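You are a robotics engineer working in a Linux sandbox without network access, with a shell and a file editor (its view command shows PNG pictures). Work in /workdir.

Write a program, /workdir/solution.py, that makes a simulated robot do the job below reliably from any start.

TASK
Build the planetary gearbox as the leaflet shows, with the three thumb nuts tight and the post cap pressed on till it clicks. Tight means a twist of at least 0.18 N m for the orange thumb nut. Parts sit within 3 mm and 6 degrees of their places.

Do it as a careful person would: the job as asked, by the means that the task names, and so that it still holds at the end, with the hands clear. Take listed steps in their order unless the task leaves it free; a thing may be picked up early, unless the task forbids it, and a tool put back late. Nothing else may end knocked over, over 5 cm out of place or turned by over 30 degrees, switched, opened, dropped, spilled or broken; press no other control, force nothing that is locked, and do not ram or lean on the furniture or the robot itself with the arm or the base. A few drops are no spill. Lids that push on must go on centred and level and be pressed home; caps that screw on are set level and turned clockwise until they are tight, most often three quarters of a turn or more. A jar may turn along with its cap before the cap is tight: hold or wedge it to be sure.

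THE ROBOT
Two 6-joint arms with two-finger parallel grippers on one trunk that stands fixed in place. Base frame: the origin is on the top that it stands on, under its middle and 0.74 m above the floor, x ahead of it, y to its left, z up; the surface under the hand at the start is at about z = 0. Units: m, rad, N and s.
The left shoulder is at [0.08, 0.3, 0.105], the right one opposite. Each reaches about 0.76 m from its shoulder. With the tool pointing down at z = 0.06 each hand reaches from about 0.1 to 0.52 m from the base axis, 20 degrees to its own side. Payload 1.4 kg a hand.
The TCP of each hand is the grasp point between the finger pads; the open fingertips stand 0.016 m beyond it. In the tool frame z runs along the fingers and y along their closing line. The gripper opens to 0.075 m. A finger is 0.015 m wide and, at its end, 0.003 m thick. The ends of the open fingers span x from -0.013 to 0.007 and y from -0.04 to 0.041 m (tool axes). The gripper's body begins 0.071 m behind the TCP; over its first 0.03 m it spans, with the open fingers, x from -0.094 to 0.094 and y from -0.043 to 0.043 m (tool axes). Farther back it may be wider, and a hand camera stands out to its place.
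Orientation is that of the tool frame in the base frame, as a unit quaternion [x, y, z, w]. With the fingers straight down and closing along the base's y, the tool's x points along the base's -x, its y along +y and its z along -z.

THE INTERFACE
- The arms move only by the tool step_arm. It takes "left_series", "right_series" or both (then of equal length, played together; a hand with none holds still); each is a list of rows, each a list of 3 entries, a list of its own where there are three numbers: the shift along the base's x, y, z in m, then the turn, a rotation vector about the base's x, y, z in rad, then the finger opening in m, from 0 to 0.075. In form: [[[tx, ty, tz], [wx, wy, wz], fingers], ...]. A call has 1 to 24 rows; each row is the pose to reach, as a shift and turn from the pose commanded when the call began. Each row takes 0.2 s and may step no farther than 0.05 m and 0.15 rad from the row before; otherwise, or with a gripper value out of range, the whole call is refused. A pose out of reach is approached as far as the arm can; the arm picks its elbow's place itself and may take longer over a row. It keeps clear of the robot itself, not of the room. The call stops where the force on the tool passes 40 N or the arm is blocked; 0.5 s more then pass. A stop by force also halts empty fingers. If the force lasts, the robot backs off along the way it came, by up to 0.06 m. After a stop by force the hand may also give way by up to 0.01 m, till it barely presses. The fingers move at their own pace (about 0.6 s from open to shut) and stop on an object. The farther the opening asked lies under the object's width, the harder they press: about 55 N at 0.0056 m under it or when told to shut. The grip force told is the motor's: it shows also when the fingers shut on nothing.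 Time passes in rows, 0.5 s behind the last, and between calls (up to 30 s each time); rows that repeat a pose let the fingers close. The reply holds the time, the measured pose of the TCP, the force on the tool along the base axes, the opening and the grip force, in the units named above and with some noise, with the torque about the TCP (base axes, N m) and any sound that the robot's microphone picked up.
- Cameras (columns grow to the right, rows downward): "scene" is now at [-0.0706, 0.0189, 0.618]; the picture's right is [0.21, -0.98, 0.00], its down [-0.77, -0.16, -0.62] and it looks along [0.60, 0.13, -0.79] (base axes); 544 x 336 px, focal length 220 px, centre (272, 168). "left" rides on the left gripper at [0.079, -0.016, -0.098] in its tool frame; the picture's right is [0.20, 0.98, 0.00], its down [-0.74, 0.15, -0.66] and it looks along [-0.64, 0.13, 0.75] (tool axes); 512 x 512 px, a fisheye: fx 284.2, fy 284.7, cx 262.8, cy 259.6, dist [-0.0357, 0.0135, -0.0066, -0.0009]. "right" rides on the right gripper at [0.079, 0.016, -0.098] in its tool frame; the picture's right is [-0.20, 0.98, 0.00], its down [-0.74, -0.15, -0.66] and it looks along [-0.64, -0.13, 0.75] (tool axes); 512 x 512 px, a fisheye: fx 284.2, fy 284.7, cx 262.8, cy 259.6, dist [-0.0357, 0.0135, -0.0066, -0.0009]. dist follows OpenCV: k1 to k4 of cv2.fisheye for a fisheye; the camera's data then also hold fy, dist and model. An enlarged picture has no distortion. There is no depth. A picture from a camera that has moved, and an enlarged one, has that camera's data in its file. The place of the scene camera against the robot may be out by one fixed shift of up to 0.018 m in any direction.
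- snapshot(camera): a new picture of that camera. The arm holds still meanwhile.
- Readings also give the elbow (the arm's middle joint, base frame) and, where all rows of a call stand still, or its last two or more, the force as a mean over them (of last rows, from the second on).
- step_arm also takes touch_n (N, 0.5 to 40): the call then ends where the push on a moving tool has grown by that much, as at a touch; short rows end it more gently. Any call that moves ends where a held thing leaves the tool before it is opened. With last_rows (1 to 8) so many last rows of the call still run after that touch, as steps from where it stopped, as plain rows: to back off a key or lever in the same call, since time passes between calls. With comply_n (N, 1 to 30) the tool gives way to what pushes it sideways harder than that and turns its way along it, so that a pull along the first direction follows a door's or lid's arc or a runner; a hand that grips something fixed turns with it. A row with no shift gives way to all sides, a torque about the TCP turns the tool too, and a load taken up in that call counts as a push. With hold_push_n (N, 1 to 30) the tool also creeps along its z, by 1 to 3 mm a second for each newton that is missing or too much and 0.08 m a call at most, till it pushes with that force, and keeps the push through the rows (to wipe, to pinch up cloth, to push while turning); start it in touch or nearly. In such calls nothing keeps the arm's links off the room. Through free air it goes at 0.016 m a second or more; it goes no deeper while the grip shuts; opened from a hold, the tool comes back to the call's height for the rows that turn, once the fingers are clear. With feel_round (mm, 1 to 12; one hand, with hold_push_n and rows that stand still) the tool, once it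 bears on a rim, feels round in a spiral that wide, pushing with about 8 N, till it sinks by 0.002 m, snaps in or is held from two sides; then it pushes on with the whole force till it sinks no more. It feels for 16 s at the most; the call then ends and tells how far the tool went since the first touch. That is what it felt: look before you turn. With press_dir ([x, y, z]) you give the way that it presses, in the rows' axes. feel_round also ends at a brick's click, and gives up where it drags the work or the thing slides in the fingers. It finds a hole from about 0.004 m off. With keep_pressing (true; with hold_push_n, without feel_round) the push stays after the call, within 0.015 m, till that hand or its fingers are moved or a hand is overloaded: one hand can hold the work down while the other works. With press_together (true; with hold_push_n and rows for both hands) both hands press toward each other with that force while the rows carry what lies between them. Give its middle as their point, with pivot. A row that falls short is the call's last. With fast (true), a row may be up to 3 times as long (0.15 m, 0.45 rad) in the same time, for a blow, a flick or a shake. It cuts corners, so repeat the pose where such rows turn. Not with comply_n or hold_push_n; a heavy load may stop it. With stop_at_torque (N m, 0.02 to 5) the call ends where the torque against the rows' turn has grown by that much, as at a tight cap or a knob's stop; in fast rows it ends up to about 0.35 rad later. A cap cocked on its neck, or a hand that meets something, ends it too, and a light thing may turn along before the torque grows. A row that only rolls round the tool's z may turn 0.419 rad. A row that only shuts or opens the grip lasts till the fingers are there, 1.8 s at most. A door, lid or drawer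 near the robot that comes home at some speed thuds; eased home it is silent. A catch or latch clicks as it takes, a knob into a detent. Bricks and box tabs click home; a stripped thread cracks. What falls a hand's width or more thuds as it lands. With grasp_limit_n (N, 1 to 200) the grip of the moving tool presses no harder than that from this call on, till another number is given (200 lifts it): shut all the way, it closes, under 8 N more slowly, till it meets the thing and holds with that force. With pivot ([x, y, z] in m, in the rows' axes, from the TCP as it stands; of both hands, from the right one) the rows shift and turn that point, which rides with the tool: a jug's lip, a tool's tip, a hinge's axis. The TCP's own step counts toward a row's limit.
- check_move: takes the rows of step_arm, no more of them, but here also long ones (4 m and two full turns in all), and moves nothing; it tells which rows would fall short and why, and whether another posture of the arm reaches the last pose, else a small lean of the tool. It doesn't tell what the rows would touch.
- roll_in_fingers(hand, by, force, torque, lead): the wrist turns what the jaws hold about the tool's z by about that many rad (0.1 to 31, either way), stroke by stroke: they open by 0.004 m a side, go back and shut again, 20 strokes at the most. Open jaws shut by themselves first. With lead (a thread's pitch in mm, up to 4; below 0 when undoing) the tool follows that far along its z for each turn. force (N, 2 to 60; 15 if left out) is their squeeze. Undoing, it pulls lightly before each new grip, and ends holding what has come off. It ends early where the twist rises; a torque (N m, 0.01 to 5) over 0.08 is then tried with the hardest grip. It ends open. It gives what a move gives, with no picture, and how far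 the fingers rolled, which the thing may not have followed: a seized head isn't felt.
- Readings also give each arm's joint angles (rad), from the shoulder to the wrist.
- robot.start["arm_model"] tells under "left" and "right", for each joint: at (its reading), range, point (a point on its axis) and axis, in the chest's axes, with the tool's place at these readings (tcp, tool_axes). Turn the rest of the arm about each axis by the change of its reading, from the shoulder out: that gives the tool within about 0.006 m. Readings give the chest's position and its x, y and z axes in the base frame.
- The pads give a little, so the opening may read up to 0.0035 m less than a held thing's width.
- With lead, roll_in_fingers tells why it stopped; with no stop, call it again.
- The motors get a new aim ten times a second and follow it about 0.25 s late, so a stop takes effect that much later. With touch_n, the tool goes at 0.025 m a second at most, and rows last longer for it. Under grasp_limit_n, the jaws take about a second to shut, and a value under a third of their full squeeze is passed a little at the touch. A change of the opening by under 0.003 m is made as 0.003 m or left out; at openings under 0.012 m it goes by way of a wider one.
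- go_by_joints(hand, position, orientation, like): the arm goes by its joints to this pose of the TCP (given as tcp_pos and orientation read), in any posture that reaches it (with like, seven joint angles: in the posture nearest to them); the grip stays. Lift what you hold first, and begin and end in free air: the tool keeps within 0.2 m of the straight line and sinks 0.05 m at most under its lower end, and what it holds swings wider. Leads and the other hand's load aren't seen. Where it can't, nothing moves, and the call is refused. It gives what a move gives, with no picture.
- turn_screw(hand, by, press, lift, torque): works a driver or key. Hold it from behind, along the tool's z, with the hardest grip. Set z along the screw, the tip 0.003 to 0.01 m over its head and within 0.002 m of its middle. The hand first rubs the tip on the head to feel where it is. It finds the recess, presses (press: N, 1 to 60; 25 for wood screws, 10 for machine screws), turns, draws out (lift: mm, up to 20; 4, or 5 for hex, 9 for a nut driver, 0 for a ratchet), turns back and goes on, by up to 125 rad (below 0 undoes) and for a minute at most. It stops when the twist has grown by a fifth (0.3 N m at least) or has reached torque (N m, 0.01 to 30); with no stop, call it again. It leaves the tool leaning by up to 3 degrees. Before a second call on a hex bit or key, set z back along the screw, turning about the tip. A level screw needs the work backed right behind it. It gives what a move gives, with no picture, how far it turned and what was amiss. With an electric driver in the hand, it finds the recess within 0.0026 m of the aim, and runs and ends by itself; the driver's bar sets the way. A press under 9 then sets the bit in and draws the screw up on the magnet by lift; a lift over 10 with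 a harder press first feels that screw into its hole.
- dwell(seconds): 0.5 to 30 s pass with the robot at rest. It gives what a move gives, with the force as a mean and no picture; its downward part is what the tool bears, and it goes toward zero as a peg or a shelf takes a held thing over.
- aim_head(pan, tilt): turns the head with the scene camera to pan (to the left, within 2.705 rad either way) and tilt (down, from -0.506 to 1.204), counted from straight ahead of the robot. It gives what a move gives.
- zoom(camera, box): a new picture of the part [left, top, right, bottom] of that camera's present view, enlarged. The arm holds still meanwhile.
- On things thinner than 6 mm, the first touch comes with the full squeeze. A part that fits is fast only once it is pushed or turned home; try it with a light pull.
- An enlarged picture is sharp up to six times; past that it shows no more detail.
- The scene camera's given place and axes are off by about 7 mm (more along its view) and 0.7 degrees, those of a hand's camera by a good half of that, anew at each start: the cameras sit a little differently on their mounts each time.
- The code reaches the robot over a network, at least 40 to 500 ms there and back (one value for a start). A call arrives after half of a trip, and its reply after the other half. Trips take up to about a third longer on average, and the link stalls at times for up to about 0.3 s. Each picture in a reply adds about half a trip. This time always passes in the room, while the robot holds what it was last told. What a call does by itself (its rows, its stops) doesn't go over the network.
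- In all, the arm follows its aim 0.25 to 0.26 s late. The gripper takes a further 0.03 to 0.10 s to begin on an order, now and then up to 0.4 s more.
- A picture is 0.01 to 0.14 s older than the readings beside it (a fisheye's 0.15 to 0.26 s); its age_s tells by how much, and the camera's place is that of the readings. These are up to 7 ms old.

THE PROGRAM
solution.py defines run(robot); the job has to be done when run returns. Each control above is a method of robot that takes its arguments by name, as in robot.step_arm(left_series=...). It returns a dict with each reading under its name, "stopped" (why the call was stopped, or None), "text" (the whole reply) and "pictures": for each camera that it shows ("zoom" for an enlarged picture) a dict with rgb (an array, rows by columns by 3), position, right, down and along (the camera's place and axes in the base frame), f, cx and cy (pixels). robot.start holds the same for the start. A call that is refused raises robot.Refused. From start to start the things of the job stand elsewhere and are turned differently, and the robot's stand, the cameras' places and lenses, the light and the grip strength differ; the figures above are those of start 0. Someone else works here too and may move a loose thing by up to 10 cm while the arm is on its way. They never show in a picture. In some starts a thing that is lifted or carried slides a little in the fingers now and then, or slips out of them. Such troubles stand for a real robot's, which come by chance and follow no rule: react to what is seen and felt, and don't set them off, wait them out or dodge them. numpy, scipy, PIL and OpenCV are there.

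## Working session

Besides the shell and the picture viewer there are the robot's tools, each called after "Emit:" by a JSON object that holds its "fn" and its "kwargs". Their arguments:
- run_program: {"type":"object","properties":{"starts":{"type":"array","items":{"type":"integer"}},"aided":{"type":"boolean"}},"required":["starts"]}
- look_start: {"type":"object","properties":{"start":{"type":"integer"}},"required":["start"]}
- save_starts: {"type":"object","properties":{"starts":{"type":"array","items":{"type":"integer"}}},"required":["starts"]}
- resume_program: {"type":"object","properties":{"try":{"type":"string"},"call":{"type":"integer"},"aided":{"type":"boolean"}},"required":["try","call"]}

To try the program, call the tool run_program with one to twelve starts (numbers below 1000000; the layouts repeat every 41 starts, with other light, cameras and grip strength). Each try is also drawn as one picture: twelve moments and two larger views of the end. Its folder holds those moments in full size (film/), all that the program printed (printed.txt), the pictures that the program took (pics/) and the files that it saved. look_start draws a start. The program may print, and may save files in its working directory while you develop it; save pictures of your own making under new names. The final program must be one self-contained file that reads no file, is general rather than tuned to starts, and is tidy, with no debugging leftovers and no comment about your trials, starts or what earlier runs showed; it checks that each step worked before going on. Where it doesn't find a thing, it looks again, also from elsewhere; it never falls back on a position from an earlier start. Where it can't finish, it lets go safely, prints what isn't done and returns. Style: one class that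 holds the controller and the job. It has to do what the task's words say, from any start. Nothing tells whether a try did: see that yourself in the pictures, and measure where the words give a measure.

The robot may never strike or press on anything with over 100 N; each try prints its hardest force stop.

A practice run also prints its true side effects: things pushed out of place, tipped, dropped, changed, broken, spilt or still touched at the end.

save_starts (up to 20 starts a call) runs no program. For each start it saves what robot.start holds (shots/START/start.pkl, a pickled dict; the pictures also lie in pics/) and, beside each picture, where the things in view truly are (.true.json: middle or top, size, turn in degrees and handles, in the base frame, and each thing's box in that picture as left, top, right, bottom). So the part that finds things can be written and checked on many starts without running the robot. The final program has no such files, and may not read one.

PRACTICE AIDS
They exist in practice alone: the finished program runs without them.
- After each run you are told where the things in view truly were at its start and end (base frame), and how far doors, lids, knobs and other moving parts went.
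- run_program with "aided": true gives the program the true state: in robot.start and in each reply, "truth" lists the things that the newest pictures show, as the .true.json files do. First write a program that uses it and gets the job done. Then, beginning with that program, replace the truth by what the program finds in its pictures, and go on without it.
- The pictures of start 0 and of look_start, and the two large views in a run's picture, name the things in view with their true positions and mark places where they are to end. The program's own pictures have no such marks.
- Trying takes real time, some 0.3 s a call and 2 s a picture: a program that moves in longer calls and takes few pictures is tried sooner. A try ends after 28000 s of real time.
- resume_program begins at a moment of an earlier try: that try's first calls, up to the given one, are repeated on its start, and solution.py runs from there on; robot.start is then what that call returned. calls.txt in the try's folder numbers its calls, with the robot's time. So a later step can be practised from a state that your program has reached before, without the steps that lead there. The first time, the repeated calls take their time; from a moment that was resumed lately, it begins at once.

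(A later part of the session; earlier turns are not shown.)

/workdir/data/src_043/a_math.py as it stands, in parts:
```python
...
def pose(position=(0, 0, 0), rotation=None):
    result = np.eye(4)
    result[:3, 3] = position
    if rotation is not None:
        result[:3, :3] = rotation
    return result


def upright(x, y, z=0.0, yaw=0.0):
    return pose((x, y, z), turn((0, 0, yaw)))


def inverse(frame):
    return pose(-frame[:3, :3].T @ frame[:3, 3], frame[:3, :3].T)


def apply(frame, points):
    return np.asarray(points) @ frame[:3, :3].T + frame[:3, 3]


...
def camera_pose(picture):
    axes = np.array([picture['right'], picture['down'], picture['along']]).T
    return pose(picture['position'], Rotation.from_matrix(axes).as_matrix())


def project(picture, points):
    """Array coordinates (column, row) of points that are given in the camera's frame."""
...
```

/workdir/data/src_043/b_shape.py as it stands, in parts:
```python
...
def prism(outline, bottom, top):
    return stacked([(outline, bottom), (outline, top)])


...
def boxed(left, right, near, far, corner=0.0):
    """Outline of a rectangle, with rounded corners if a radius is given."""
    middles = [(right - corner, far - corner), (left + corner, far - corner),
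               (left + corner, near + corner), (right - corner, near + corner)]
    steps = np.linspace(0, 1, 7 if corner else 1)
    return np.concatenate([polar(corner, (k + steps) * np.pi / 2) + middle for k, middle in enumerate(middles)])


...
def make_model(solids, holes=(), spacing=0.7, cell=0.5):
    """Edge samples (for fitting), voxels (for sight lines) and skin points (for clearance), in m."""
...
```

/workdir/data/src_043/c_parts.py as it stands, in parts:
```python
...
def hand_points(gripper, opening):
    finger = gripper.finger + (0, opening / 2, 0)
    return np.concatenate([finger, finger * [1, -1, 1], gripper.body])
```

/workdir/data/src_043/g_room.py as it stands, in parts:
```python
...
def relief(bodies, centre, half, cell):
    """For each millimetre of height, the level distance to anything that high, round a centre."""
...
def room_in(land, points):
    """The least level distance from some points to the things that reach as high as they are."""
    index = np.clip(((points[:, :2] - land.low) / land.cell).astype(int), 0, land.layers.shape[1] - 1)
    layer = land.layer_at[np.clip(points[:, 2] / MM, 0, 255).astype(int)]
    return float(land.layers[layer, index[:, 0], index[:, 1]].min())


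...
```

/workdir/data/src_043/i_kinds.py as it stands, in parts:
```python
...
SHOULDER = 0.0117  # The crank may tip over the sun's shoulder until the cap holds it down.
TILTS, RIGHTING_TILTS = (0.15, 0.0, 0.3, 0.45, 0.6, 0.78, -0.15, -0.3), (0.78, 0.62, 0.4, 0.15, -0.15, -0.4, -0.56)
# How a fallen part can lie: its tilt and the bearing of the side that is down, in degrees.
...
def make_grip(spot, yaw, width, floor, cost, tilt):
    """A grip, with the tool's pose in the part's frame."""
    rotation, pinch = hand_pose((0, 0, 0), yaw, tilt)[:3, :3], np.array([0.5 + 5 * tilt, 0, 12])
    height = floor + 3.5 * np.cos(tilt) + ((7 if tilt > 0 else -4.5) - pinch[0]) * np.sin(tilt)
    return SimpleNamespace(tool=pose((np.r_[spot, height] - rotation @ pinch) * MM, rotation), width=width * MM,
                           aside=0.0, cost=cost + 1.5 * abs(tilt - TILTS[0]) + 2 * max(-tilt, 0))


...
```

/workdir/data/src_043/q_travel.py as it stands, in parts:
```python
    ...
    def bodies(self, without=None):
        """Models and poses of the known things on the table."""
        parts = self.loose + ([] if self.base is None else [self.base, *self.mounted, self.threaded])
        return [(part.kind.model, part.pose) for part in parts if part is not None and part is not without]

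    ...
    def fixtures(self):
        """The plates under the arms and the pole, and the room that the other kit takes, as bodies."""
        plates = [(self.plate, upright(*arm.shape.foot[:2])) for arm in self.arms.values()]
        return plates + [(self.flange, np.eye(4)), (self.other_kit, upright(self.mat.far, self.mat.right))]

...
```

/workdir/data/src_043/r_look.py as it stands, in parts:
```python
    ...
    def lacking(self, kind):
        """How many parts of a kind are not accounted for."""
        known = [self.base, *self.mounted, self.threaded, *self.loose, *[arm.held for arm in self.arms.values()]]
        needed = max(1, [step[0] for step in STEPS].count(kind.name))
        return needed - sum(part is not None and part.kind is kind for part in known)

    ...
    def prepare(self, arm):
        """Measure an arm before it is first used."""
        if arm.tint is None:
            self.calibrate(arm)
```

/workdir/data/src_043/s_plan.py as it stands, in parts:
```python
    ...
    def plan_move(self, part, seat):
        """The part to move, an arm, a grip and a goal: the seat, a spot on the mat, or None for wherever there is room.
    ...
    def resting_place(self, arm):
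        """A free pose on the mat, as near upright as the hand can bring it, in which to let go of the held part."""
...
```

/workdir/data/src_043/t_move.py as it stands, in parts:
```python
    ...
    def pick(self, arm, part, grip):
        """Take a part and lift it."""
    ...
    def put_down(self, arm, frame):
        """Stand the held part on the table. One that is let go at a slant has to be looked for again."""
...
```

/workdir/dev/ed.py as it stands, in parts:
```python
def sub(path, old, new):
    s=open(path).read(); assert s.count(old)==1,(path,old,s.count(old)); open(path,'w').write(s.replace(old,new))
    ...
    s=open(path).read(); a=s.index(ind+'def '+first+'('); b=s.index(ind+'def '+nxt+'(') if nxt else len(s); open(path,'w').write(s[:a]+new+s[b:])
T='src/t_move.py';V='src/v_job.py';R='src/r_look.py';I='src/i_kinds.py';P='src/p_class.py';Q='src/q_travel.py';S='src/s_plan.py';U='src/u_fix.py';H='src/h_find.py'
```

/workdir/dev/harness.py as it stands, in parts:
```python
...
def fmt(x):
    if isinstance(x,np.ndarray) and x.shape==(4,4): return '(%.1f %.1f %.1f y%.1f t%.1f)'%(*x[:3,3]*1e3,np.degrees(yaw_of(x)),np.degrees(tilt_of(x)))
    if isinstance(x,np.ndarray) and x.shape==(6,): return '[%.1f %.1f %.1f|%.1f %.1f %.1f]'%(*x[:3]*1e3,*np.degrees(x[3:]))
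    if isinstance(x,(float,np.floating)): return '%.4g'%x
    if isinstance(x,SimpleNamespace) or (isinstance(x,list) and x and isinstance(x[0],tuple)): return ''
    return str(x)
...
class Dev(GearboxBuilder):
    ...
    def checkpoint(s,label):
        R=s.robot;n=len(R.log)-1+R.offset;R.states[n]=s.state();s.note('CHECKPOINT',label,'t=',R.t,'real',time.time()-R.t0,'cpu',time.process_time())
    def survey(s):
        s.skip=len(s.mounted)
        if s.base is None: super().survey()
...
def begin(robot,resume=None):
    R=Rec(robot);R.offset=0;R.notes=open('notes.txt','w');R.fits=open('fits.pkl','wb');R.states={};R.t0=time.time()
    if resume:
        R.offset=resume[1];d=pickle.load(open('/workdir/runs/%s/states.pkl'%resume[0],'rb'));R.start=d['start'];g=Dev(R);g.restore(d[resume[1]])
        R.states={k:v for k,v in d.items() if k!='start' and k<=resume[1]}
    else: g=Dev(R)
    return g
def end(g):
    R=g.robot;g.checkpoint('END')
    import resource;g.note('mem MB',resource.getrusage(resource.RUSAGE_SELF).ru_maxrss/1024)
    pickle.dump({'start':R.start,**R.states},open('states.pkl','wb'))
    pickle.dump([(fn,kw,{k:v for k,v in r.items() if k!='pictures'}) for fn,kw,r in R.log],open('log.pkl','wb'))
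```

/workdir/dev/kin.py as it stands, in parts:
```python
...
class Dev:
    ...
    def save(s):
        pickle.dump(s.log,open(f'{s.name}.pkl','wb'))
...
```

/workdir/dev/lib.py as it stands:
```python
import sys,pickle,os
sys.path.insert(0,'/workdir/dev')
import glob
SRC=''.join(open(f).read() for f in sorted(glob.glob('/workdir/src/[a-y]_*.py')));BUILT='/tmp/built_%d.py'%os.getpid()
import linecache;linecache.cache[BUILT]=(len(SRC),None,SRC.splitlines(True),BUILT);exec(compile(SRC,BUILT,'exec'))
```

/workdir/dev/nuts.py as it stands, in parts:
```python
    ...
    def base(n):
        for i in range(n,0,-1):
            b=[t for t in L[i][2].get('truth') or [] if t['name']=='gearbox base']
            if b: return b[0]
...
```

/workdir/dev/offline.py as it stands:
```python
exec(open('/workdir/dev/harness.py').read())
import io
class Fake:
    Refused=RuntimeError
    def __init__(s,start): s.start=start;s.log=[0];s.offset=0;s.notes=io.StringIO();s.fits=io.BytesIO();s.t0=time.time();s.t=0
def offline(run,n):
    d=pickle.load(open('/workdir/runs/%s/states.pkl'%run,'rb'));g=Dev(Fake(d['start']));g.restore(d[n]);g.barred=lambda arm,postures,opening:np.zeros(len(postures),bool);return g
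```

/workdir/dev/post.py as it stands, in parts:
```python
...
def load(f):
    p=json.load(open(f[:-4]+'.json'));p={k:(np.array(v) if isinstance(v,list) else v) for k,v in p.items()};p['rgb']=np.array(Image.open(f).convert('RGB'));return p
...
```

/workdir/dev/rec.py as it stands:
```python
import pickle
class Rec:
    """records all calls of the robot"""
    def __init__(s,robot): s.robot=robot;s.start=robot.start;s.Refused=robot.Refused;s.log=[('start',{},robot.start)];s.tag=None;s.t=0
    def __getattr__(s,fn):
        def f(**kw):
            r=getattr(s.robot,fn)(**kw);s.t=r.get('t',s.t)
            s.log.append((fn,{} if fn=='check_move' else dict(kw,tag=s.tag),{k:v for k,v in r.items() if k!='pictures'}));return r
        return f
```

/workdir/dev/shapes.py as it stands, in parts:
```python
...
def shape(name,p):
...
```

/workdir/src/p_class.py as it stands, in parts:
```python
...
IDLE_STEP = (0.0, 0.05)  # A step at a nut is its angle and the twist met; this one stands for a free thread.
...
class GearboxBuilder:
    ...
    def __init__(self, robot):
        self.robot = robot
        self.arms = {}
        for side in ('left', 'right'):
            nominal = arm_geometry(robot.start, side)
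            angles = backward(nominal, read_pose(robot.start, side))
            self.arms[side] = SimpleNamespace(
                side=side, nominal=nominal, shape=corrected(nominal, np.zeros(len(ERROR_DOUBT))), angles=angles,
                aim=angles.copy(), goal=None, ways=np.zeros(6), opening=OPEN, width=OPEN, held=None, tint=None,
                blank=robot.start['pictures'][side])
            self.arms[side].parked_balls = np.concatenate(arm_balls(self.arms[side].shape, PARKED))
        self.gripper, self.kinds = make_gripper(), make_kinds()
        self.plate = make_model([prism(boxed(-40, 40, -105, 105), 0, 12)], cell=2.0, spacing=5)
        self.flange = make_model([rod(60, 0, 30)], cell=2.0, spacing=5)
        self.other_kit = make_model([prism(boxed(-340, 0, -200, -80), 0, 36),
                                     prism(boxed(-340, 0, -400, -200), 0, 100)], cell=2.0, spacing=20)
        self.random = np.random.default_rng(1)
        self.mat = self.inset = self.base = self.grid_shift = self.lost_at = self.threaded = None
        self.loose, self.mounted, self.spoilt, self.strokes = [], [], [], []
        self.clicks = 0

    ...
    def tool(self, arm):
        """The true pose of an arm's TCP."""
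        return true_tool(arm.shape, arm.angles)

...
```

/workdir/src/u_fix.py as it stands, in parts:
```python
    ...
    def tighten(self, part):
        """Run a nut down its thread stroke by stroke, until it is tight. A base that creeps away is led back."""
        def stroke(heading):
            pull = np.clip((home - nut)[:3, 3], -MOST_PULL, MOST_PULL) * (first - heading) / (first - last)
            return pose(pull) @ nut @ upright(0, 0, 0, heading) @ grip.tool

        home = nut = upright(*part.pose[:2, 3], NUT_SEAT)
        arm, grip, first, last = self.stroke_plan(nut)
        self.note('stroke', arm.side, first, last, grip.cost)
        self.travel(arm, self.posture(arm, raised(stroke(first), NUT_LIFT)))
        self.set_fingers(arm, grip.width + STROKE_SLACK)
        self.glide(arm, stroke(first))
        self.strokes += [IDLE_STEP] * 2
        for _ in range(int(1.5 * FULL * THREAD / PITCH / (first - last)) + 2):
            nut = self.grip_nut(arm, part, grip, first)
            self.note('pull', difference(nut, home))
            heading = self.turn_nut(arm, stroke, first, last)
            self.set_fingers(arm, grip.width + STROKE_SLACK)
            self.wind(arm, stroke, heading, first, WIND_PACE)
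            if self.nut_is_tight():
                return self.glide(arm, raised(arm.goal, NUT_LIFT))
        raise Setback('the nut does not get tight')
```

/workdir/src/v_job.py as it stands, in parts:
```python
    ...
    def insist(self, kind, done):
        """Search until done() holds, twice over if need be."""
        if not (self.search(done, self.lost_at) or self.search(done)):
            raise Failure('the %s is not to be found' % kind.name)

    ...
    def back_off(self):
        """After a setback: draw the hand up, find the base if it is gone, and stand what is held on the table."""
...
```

```bash
cd /workdir && cat > /tmp/p36.py <<'E'
exec(open('/workdir/dev/offline.py').read())
d=pickle.load(open('/workdir/runs/045_start36/states.pkl','rb'));print([k for k in d if k!='start'])
n=[k for k in d if k!='start'][-1]
g=offline('045_start36',n)
arm=g.arms['right'];print(arm.shape.foot,g.mat)
nuts=[p for p in g.loose if p.kind.name=='nut'];part=min(nuts,key=lambda p:p.pose[1,3])
fx=g.fixtures()
for tilt,yaws in ((-0.3,(285,300)),(-0.45,(15,30,300,315)),(-0.6,(0,15,30,300,315))):
  for y in yaws:
    grip=make_grip((0,0),np.radians(y),25.5,5.5,0,tilt);tool=part.pose@grip.tool;op=grip.width+PICK_SLACK
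    pts=apply(tool,hand_points(g.gripper,op))
    out=[]
    for name,b in (('nut',[(part.kind.model,part.pose)]),('others',g.bodies(part)),('plate',fx[1:2]),('kit',fx[3:])):
        out.append('%s %.1f'%(name,1e3*room_in(relief(b,part.pose[:3,3],0.2,MM),pts)))
    print(tilt,y,out,'floor %.1f'%(1e3*np.min(pts[:, 2] - 0.1 * np.linalg.norm(pts - tool[:3, 3], axis=1))))
E
python /tmp/p36.py; ls runs/045_start36/pics | grep scene; ls runs | tail -12
```

```text
[118, 260]
[ 0.1 -0.3  0.1] namespace(near=np.float64(0.153), far=np.float64(0.489), left=np.float64(0.3290000000000006), right=np.float64(-0.29099999999999937))
-0.3 285 ['nut 3.5', 'others 49.5', 'plate 11.5', 'kit -0.5'] floor 2.8
-0.3 300 ['nut 3.7', 'others 49.5', 'plate 11.5', 'kit -0.5'] floor 2.8
-0.45 15 ['nut 4.7', 'others 49.5', 'plate 21.5', 'kit -0.5'] floor 2.8
-0.45 30 ['nut 4.5', 'others 49.5', 'plate 16.5', 'kit -0.5'] floor 2.8
-0.45 300 ['nut 3.7', 'others 49.5', 'plate 11.5', 'kit -0.5'] floor 2.8
-0.45 315 ['nut 3.9', 'others 49.5', 'plate 12.5', 'kit -0.5'] floor 2.8
-0.6 0 ['nut 4.5', 'others 49.5', 'plate 24.5', 'kit -0.5'] floor 2.8
-0.6 15 ['nut 4.5', 'others 47.7', 'plate 20.5', 'kit -0.5'] floor 2.8
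-0.6 30 ['nut 3.9', 'others 49.5', 'plate 16.5', 'kit -0.5'] floor 2.8
-0.6 300 ['nut 3.7', 'others 49.5', 'plate 11.5', 'kit -0.5'] floor 2.8
-0.6 315 ['nut 3.7', 'others 49.5', 'plate 12.5', 'kit -0.5'] floor 2.8
000_scene.json
000_scene.png
005_scene.json
005_scene.png
043_start64
043_start66
043_start93
044_start29
044_start30
044_start31
044_start32
044_start33
044_start34
044_start35
044_start36
045_start36
```

View /workdir/runs/045_start36/film.png

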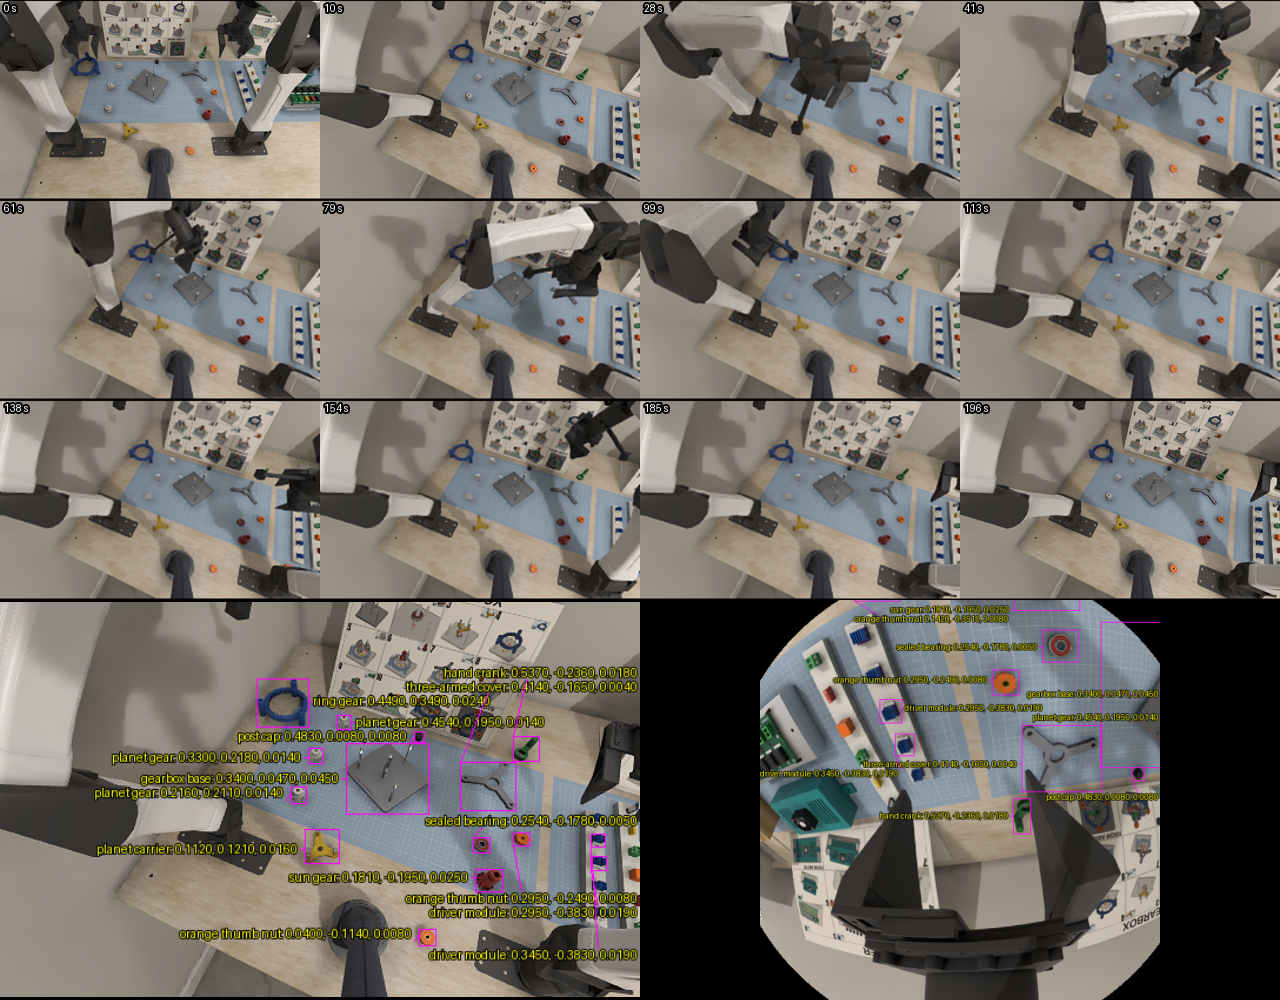

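```bash
cd /workdir && ls runs/045_start36/pics | grep right.png | tr '\n' ' '; cat dev/top.py | head -40; sed -n 1,74p src/g_room.py
```

```text
000_right.png 097_right.png 101_right.png 105_right.png 108_right.png 112_right.png 118_right.png 124_right.png 128_right.png 131_right.png 136_right.png 140_right.png exec(open('/workdir/dev/lib.py').read())
import json,glob,sys
from PIL import Image
def load(f):
    p=json.load(open(f[:-4]+'.json'));p={k:(np.array(v) if isinstance(v,list) else v) for k,v in p.items()};p['rgb']=np.array(Image.open(f).convert('RGB'));return p
tiles=[]
for d in sys.argv[1:]:
    f=sorted(glob.glob(d+'/pics/00[3-9]_scene.png'))[0];p=load(f);cam=camera_pose(p)
    tint=mat_tint(p,cam);m=mat_edges([make_view(p,cam)],tint)
    xs=m.far+np.linspace(0.25,-0.15,200);ys=m.left+np.linspace(0.15,-0.75,450)
    g=np.stack(np.broadcast_arrays(xs[:,None],ys,0.0),-1);px=project(p,apply(inverse(cam),g)).astype(np.float32)
    im=cv2.remap(p['rgb'],px[...,0],px[...,1],cv2.INTER_CUBIC)
    for dy in (0,-.1,-.2,-.3,-.64): cv2.line(im,(int((0.15-dy)/0.002),115),(int((0.15-dy)/0.002),135),(255,0,0),1)
    for dx in (0,.05,.1,.15,.2): cv2.line(im,(60,int((0.25-dx)/0.002)),(80,int((0.25-dx)/0.002)),(255,0,0),1)
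    cv2.putText(im,d.split('/')[-1]+' far %.3f left %.3f right %.3f'%(m.far,m.left,m.right),(2,195),0,0.4,(0,0,0),1);tiles.append(im)
while len(tiles)%3: tiles.append(tiles[0]*0)
Image.fromarray(np.vstack([np.hstack(tiles[i:i+3]) for i in range(0,len(tiles),3)])).save('/tmp/m.png')


# ---------------------------------------------------------------- clearance

def table_spots(near, far, right, left):
    return np.stack(np.meshgrid(np.arange(near, far, 0.035), np.arange(right, left, 0.035), 0), -1).reshape(-1, 3)


def relief(bodies, centre, half, cell):
    """For each millimetre of height, the level distance to anything that high, round a centre."""
    low, count = np.asarray(centre[:2]) - half, int(2 * half / cell)
    heights = np.zeros((count, count), np.uint8)
    for model, frame in bodies:
        points = apply(frame, model.skin)
        index = np.floor((points[:, :2] - low) / cell).astype(int)
        inside = np.all((index >= 0) & (index < count), 1)
        tops = np.clip(np.rint(points[inside, 2] / MM), 0, 250).astype(np.uint8)
        np.maximum.at(heights, tuple(index[inside].T), tops)
    heights = cv2.morphologyEx(heights, cv2.MORPH_CLOSE, np.ones((2, 2), np.uint8), borderValue=0)
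    levels = np.unique(heights)
    layers = [cv2.distanceTransform(np.uint8(heights <= level), cv2.DIST_L2, 5) for level in levels]
    return SimpleNamespace(low=low, cell=cell, layers=(np.minimum(layers, 0.05 / cell) - 0.5) * cell,
                           layer_at=np.searchsorted(levels, np.arange(256), 'right') - 1)


def room_in(land, points):
    """The least level distance from some points to the things that reach as high as they are."""
    index = np.clip(((points[:, :2] - land.low) / land.cell).astype(int), 0, land.layers.shape[1] - 1)
    layer = land.layer_at[np.clip(points[:, 2] / MM, 0, 255).astype(int)]
    return float(land.layers[layer, index[:, 0], index[:, 1]].min())


HAND_BALLS = np.array([[-44, 0, -115, 34], [-44, 0, -165, 38], [-68, 30, -72, 34], [-68, -30, -72, 34],
                       [-18, 32, -68, 32], [-18, -32, -68, 32], [-15, 0, -25, 36], [0, 0, 0, 20],
                       [35, 0, -120, 18]]) * MM


def arm_balls(shape, angles):
    """Rows of x, y, z and radius that hold the foot and the upper arm, the forearm, and the hand of an arm."""
    shoulder, elbow, pitch, _, tool = shape.stand @ np.array(link_frames(shape, angles * shape.gain + shape.offset))
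    column = [[*shape.foot[:2], z, 0.048] for z in (0.03, 0.07, 0.11)]
    column += [[*shape.foot[:2] + (0, y), 0, 0.036] for y in (-0.075, -0.04, 0.04, 0.075)]
    upper = np.linspace([*shoulder[:3, 3], 0.036], [*elbow[:3, 3], 0.046], 7)
    fore = np.linspace([*apply(elbow, (-0.045, 0, 0)), 0.048], [*pitch[:3, 3], 0.042], 7)
    motor = [[*apply(pitch, (out, 0, shape.wrist)), 0.04] for out in (-0.065, 0)]
    camera = [[*apply(tool @ shape.camera, (0, 0, -0.015)), 0.022]]
    return np.r_[column, upper], fore, np.r_[motor, np.c_[apply(tool, HAND_BALLS[:, :3]), HAND_BALLS[:, 3]], camera]


def ball_gap(some, others):
    return np.min(np.linalg.norm(some[:, None, :3] - others[:, :3], axis=2) - some[:, None, 3] - others[:, 3])


def wrist_place(shape, angles):
    """The wrist's level distance from the foot, and its height."""
    wrist = link_frames(shape, angles)[3][:3, 3]
    return np.linalg.norm((wrist - shape.foot)[:2]), wrist[2]


def with_wrist_at(shape, angles, out, height):
    """A posture like the given one, with the wrist at that distance from the foot and that height, or None."""
    for pitch in np.arange(min(angles[1:4].sum(), np.pi), 2.0, -0.08):
        rotation = turn((0, pitch, 0))
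        lifted = backward(shape, pose(np.r_[shape.foot[:2] + (out, 0), height] + rotation @ shape.hand, rotation))
        if lifted is not None and joint_room(shape, lifted) > 0.05:
            return np.r_[angles[0], lifted[1:4], angles[4:]]
    return None


def along_path(corners):
    """A function from 0 to 1 that runs through some postures."""
    corners = np.array(corners)
    marks = np.r_[0, np.cumsum(np.linalg.norm(np.diff(corners, axis=0) * JOINT_WEIGHT, axis=1) + 1e-6)]
    return lambda share: np.array([np.interp(share * marks[-1], marks, column) for column in corners.T])
```

```bash
cd /workdir && cat > /tmp/kit.py <<'E'
exec(open('/workdir/dev/lib.py').read())
import json,glob,sys
from PIL import Image
def load(f):
    p=json.load(open(f[:-4]+'.json'));p={k:(np.array(v) if isinstance(v,list) else v) for k,v in p.items()};p['rgb']=np.array(Image.open(f).convert('RGB'));return p
fs=sorted(glob.glob('runs/045_start36/pics/*_right.png'))
tiles=[]
for f in fs:
    p=load(f);cam=camera_pose(p)
    xs=np.linspace(0.56,0.06,334);ys=np.linspace(-0.2,-0.65,300)
    g=np.stack(np.broadcast_arrays(xs[:,None],ys,0.0),-1);loc=apply(inverse(cam),g);px=project(p,loc).astype(np.float32)
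    im=cv2.remap(p['rgb'],px[...,0],px[...,1],cv2.INTER_CUBIC);im[loc[...,2]<0.02]=0
    cv2.putText(im,f[-13:],(2,12),0,0.4,(255,255,0),1);tiles.append(im)
while len(tiles)%4: tiles.append(tiles[0]*0)
Image.fromarray(np.vstack([np.hstack(tiles[i:i+4]) for i in range(0,len(tiles),4)])).save('/tmp/m.png')
E
python /tmp/kit.py
```

```text
(no output)
```

View /tmp/m.png

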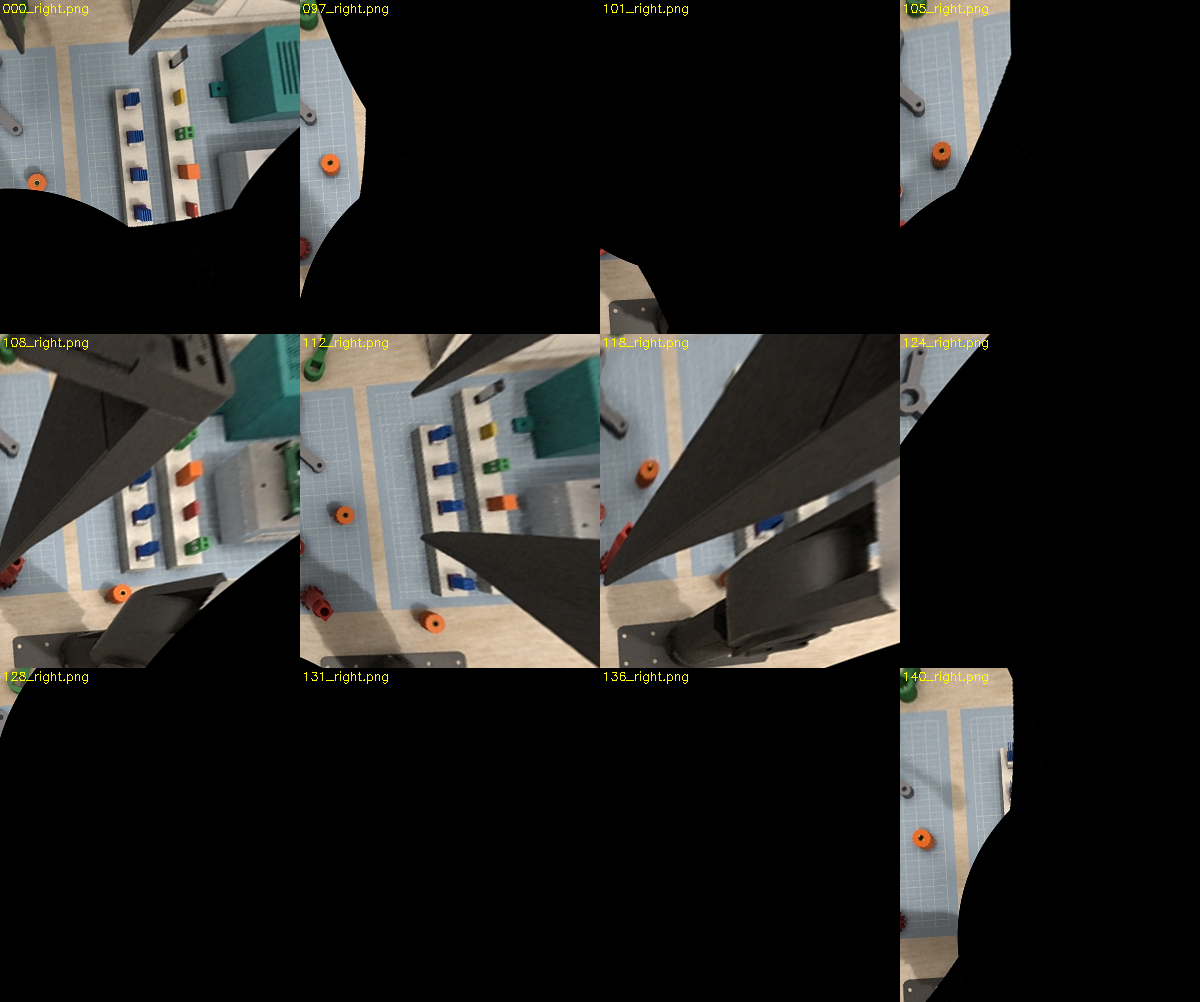

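```bash
cd /workdir && cp -r src data/src_045pre && cat > /tmp/e1.py <<'E'
exec(open('dev/ed.py').read())
sub('src/p_class.py','''make_model([prism(boxed(-340, 0, -200, -80), 0, 36),
                                     prism(boxed(-340, 0, -400, -200), 0, 100)], cell=2.0, spacing=20)''',
'''make_model([prism(boxed(-320, 0, -200, -76), 0, 14), prism(boxed(-305, 0, -200, -80), 0, 36),
                                     prism(boxed(-320, 0, -400, -200), 0, 100)], cell=2.0, spacing=20)''')
sub('src/i_kinds.py','''TILTS, RIGHTING_TILTS = (0.15, 0.0, 0.3, 0.45, 0.6, 0.78, -0.15, -0.3), (0.78, 0.62, 0.4, 0.15, -0.15, -0.4, -0.56)''',
'''TILTS = (0.15, 0.0, 0.3, 0.45, 0.6, 0.78, -0.15, -0.3, -0.45)
RIGHTING_TILTS = (0.78, 0.62, 0.4, 0.15, -0.15, -0.4, -0.56)''')
sub('src/u_fix.py','self.strokes += [IDLE_STEP] * 2','self.strokes += [IDLE_STEP] * 3')
E
python /tmp/e1.py; python /tmp/p36.py; cat dev/harness.py; cat dev/stub_full.py
```

```text
[118, 260]
[ 0.1 -0.3  0.1] namespace(near=np.float64(0.153), far=np.float64(0.489), left=np.float64(0.3290000000000006), right=np.float64(-0.29099999999999937))
-0.3 285 ['nut 3.5', 'others 49.5', 'plate 11.5', 'kit 7.5'] floor 2.8
-0.3 300 ['nut 3.7', 'others 49.5', 'plate 11.5', 'kit -0.5'] floor 2.8
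-0.45 15 ['nut 4.7', 'others 49.5', 'plate 21.5', 'kit -0.5'] floor 2.8
-0.45 30 ['nut 4.5', 'others 49.5', 'plate 16.5', 'kit 4.9'] floor 2.8
-0.45 300 ['nut 3.7', 'others 49.5', 'plate 11.5', 'kit -0.5'] floor 2.8
-0.45 315 ['nut 3.9', 'others 49.5', 'plate 12.5', 'kit -0.5'] floor 2.8
-0.6 0 ['nut 4.5', 'others 49.5', 'plate 24.5', 'kit -0.5'] floor 2.8
-0.6 15 ['nut 4.5', 'others 47.7', 'plate 20.5', 'kit -0.5'] floor 2.8
-0.6 30 ['nut 3.9', 'others 49.5', 'plate 16.5', 'kit 2.7'] floor 2.8
-0.6 300 ['nut 3.7', 'others 49.5', 'plate 11.5', 'kit -0.5'] floor 2.8
-0.6 315 ['nut 3.7', 'others 49.5', 'plate 12.5', 'kit -0.5'] floor 2.8
exec(open('/workdir/dev/lib.py').read())
import time,copy
from rec import Rec
cv2.setNumThreads(1)
np.set_printoptions(precision=1,suppress=True,linewidth=220)
def fmt(x):
    if isinstance(x,np.ndarray) and x.shape==(4,4): return '(%.1f %.1f %.1f y%.1f t%.1f)'%(*x[:3,3]*1e3,np.degrees(yaw_of(x)),np.degrees(tilt_of(x)))
    if isinstance(x,np.ndarray) and x.shape==(6,): return '[%.1f %.1f %.1f|%.1f %.1f %.1f]'%(*x[:3]*1e3,*np.degrees(x[3:]))
    if isinstance(x,(float,np.floating)): return '%.4g'%x
    if isinstance(x,SimpleNamespace) or (isinstance(x,list) and x and isinstance(x[0],tuple)): return ''
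    return str(x)
LIMIT=[100,6]
class Dev(GearboxBuilder):
    def note(s,*a):
        R=s.robot;n=len(R.log)-1+R.offset
        s.nset=getattr(s,'nset',0)+(a[0]=='SETBACK')
        R.notes.write('%d %s\n'%(n,' '.join(fmt(x) for x in a)));R.notes.flush()
        if len(a)>5 and isinstance(a[2],SimpleNamespace) and a[3] is not None:
            names={id(k.model):k.name for k in s.kinds.values()};names.update({id(m):i for i,m in enumerate(s.gripper.blockers)})
            p=a[2].picture
            pickle.dump(dict(n=n,what=a[0],kind=a[1],picture={**p,'rgb':cv2.imencode('.png',p['rgb'])[1].tobytes()},cam=a[2].frame,frame=a[3],conf=a[4],others=[(names[id(m)],f) for m,f in a[5] if id(m) in names]),R.fits);R.fits.flush()
    def state(s):
        def P(p): return None if p is None else {**vars(p),'kind':p.kind.name}
        return copy.deepcopy(dict(arms={k:{**{x:y for x,y in vars(a).items() if x!='blank'},'held':P(a.held)} for k,a in s.arms.items()},mat=s.mat,inset=s.inset,base=P(s.base),loose=[P(p) for p in s.loose],mounted=[P(p) for p in s.mounted],grid_shift=s.grid_shift,random=s.random))
    def restore(s,d):
        def P(p): return None if p is None else SimpleNamespace(**{**p,'kind':s.kinds[p['kind']]})
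        s.arms={k:SimpleNamespace(**{**vars(s.arms[k]),**a,'held':P(a['held'])}) for k,a in d['arms'].items()}
        s.mat,s.grid_shift,s.random=d['mat'],d['grid_shift'],d['random'];s.inset=d.get('inset',0.0);s.base=P(d['base']);s.loose=[P(p) for p in d['loose']];s.mounted=[P(p) for p in d['mounted']]
    def checkpoint(s,label):
        R=s.robot;n=len(R.log)-1+R.offset;R.states[n]=s.state();s.note('CHECKPOINT',label,'t=',R.t,'real',time.time()-R.t0,'cpu',time.process_time())
    def survey(s):
        s.skip=len(s.mounted)
        if s.base is None: super().survey()
    def mount(s,*step):
        if getattr(s,'skip',0): s.skip-=1;return
        s.checkpoint(step[0]);s.nset=0;return super().mount(*step)
    def ask(s,name,**a):
        if time.time()-s.robot.t0>LIMIT[0]*60 or getattr(s,'nset',0)>LIMIT[1]: s.note('ABORT');raise RuntimeError('dev guard')
        return super().ask(name,**a)
def begin(robot,resume=None):
    R=Rec(robot);R.offset=0;R.notes=open('notes.txt','w');R.fits=open('fits.pkl','wb');R.states={};R.t0=time.time()
    if resume:
        R.offset=resume[1];d=pickle.load(open('/workdir/runs/%s/states.pkl'%resume[0],'rb'));R.start=d['start'];g=Dev(R);g.restore(d[resume[1]])
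        R.states={k:v for k,v in d.items() if k!='start' and k<=resume[1]}
    else: g=Dev(R)
    return g
def end(g):
    R=g.robot;g.checkpoint('END')
    import resource;g.note('mem MB',resource.getrusage(resource.RUSAGE_SELF).ru_maxrss/1024)
    pickle.dump({'start':R.start,**R.states},open('states.pkl','wb'))
    pickle.dump([(fn,kw,{k:v for k,v in r.items() if k!='pictures'}) for fn,kw,r in R.log],open('log.pkl','wb'))
exec(open('/workdir/dev/harness.py').read())
def run(robot):
    g=begin(robot)
    try: g.build()
    finally: end(g)
```

```bash
cd /workdir && cat > solution.py <<'E'
exec(open('/workdir/dev/harness.py').read())
def run(robot):
    g=begin(robot)
    try:
        g.survey();g.prepare(g.arms['right']);g.checkpoint('probe')
        arm=g.arms['right'];kind=g.kinds['nut']
        nuts=[p for p in g.loose if p.kind.name=='nut'];part=min(nuts,key=lambda p:p.pose[1,3])
        print(g.mat,'foot',fmt(arm.shape.stand),'nut',fmt(part.pose),'read pose',fmt(inverse(arm.shape.stand)@part.pose))
        seat=upright(*np.multiply(STUDS[0],MM),0.066)
        for _ in range(4):
            try:
                nuts=[p for p in g.loose if p.kind.name=='nut'];part=min(nuts,key=lambda p:p.pose[1,3])
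                mover,arm,grip,goal=g.plan_move(part,g.base.pose@seat)
                print('plan',arm.side,fmt(mover.pose@grip.tool),grip.aside,grip.cost,None if goal is None else fmt(goal))
                g.pick(arm,mover,grip)
                g.put_down(arm,g.resting_place(arm) if goal is None or goal[2,3]>MM else goal)
                print('done');break
            except Setback as e:
                print('setback',e);g.back_off();g.insist(kind,lambda:g.lacking(kind)<=0)
    finally: end(g)
E
```

```text
(no output)
```

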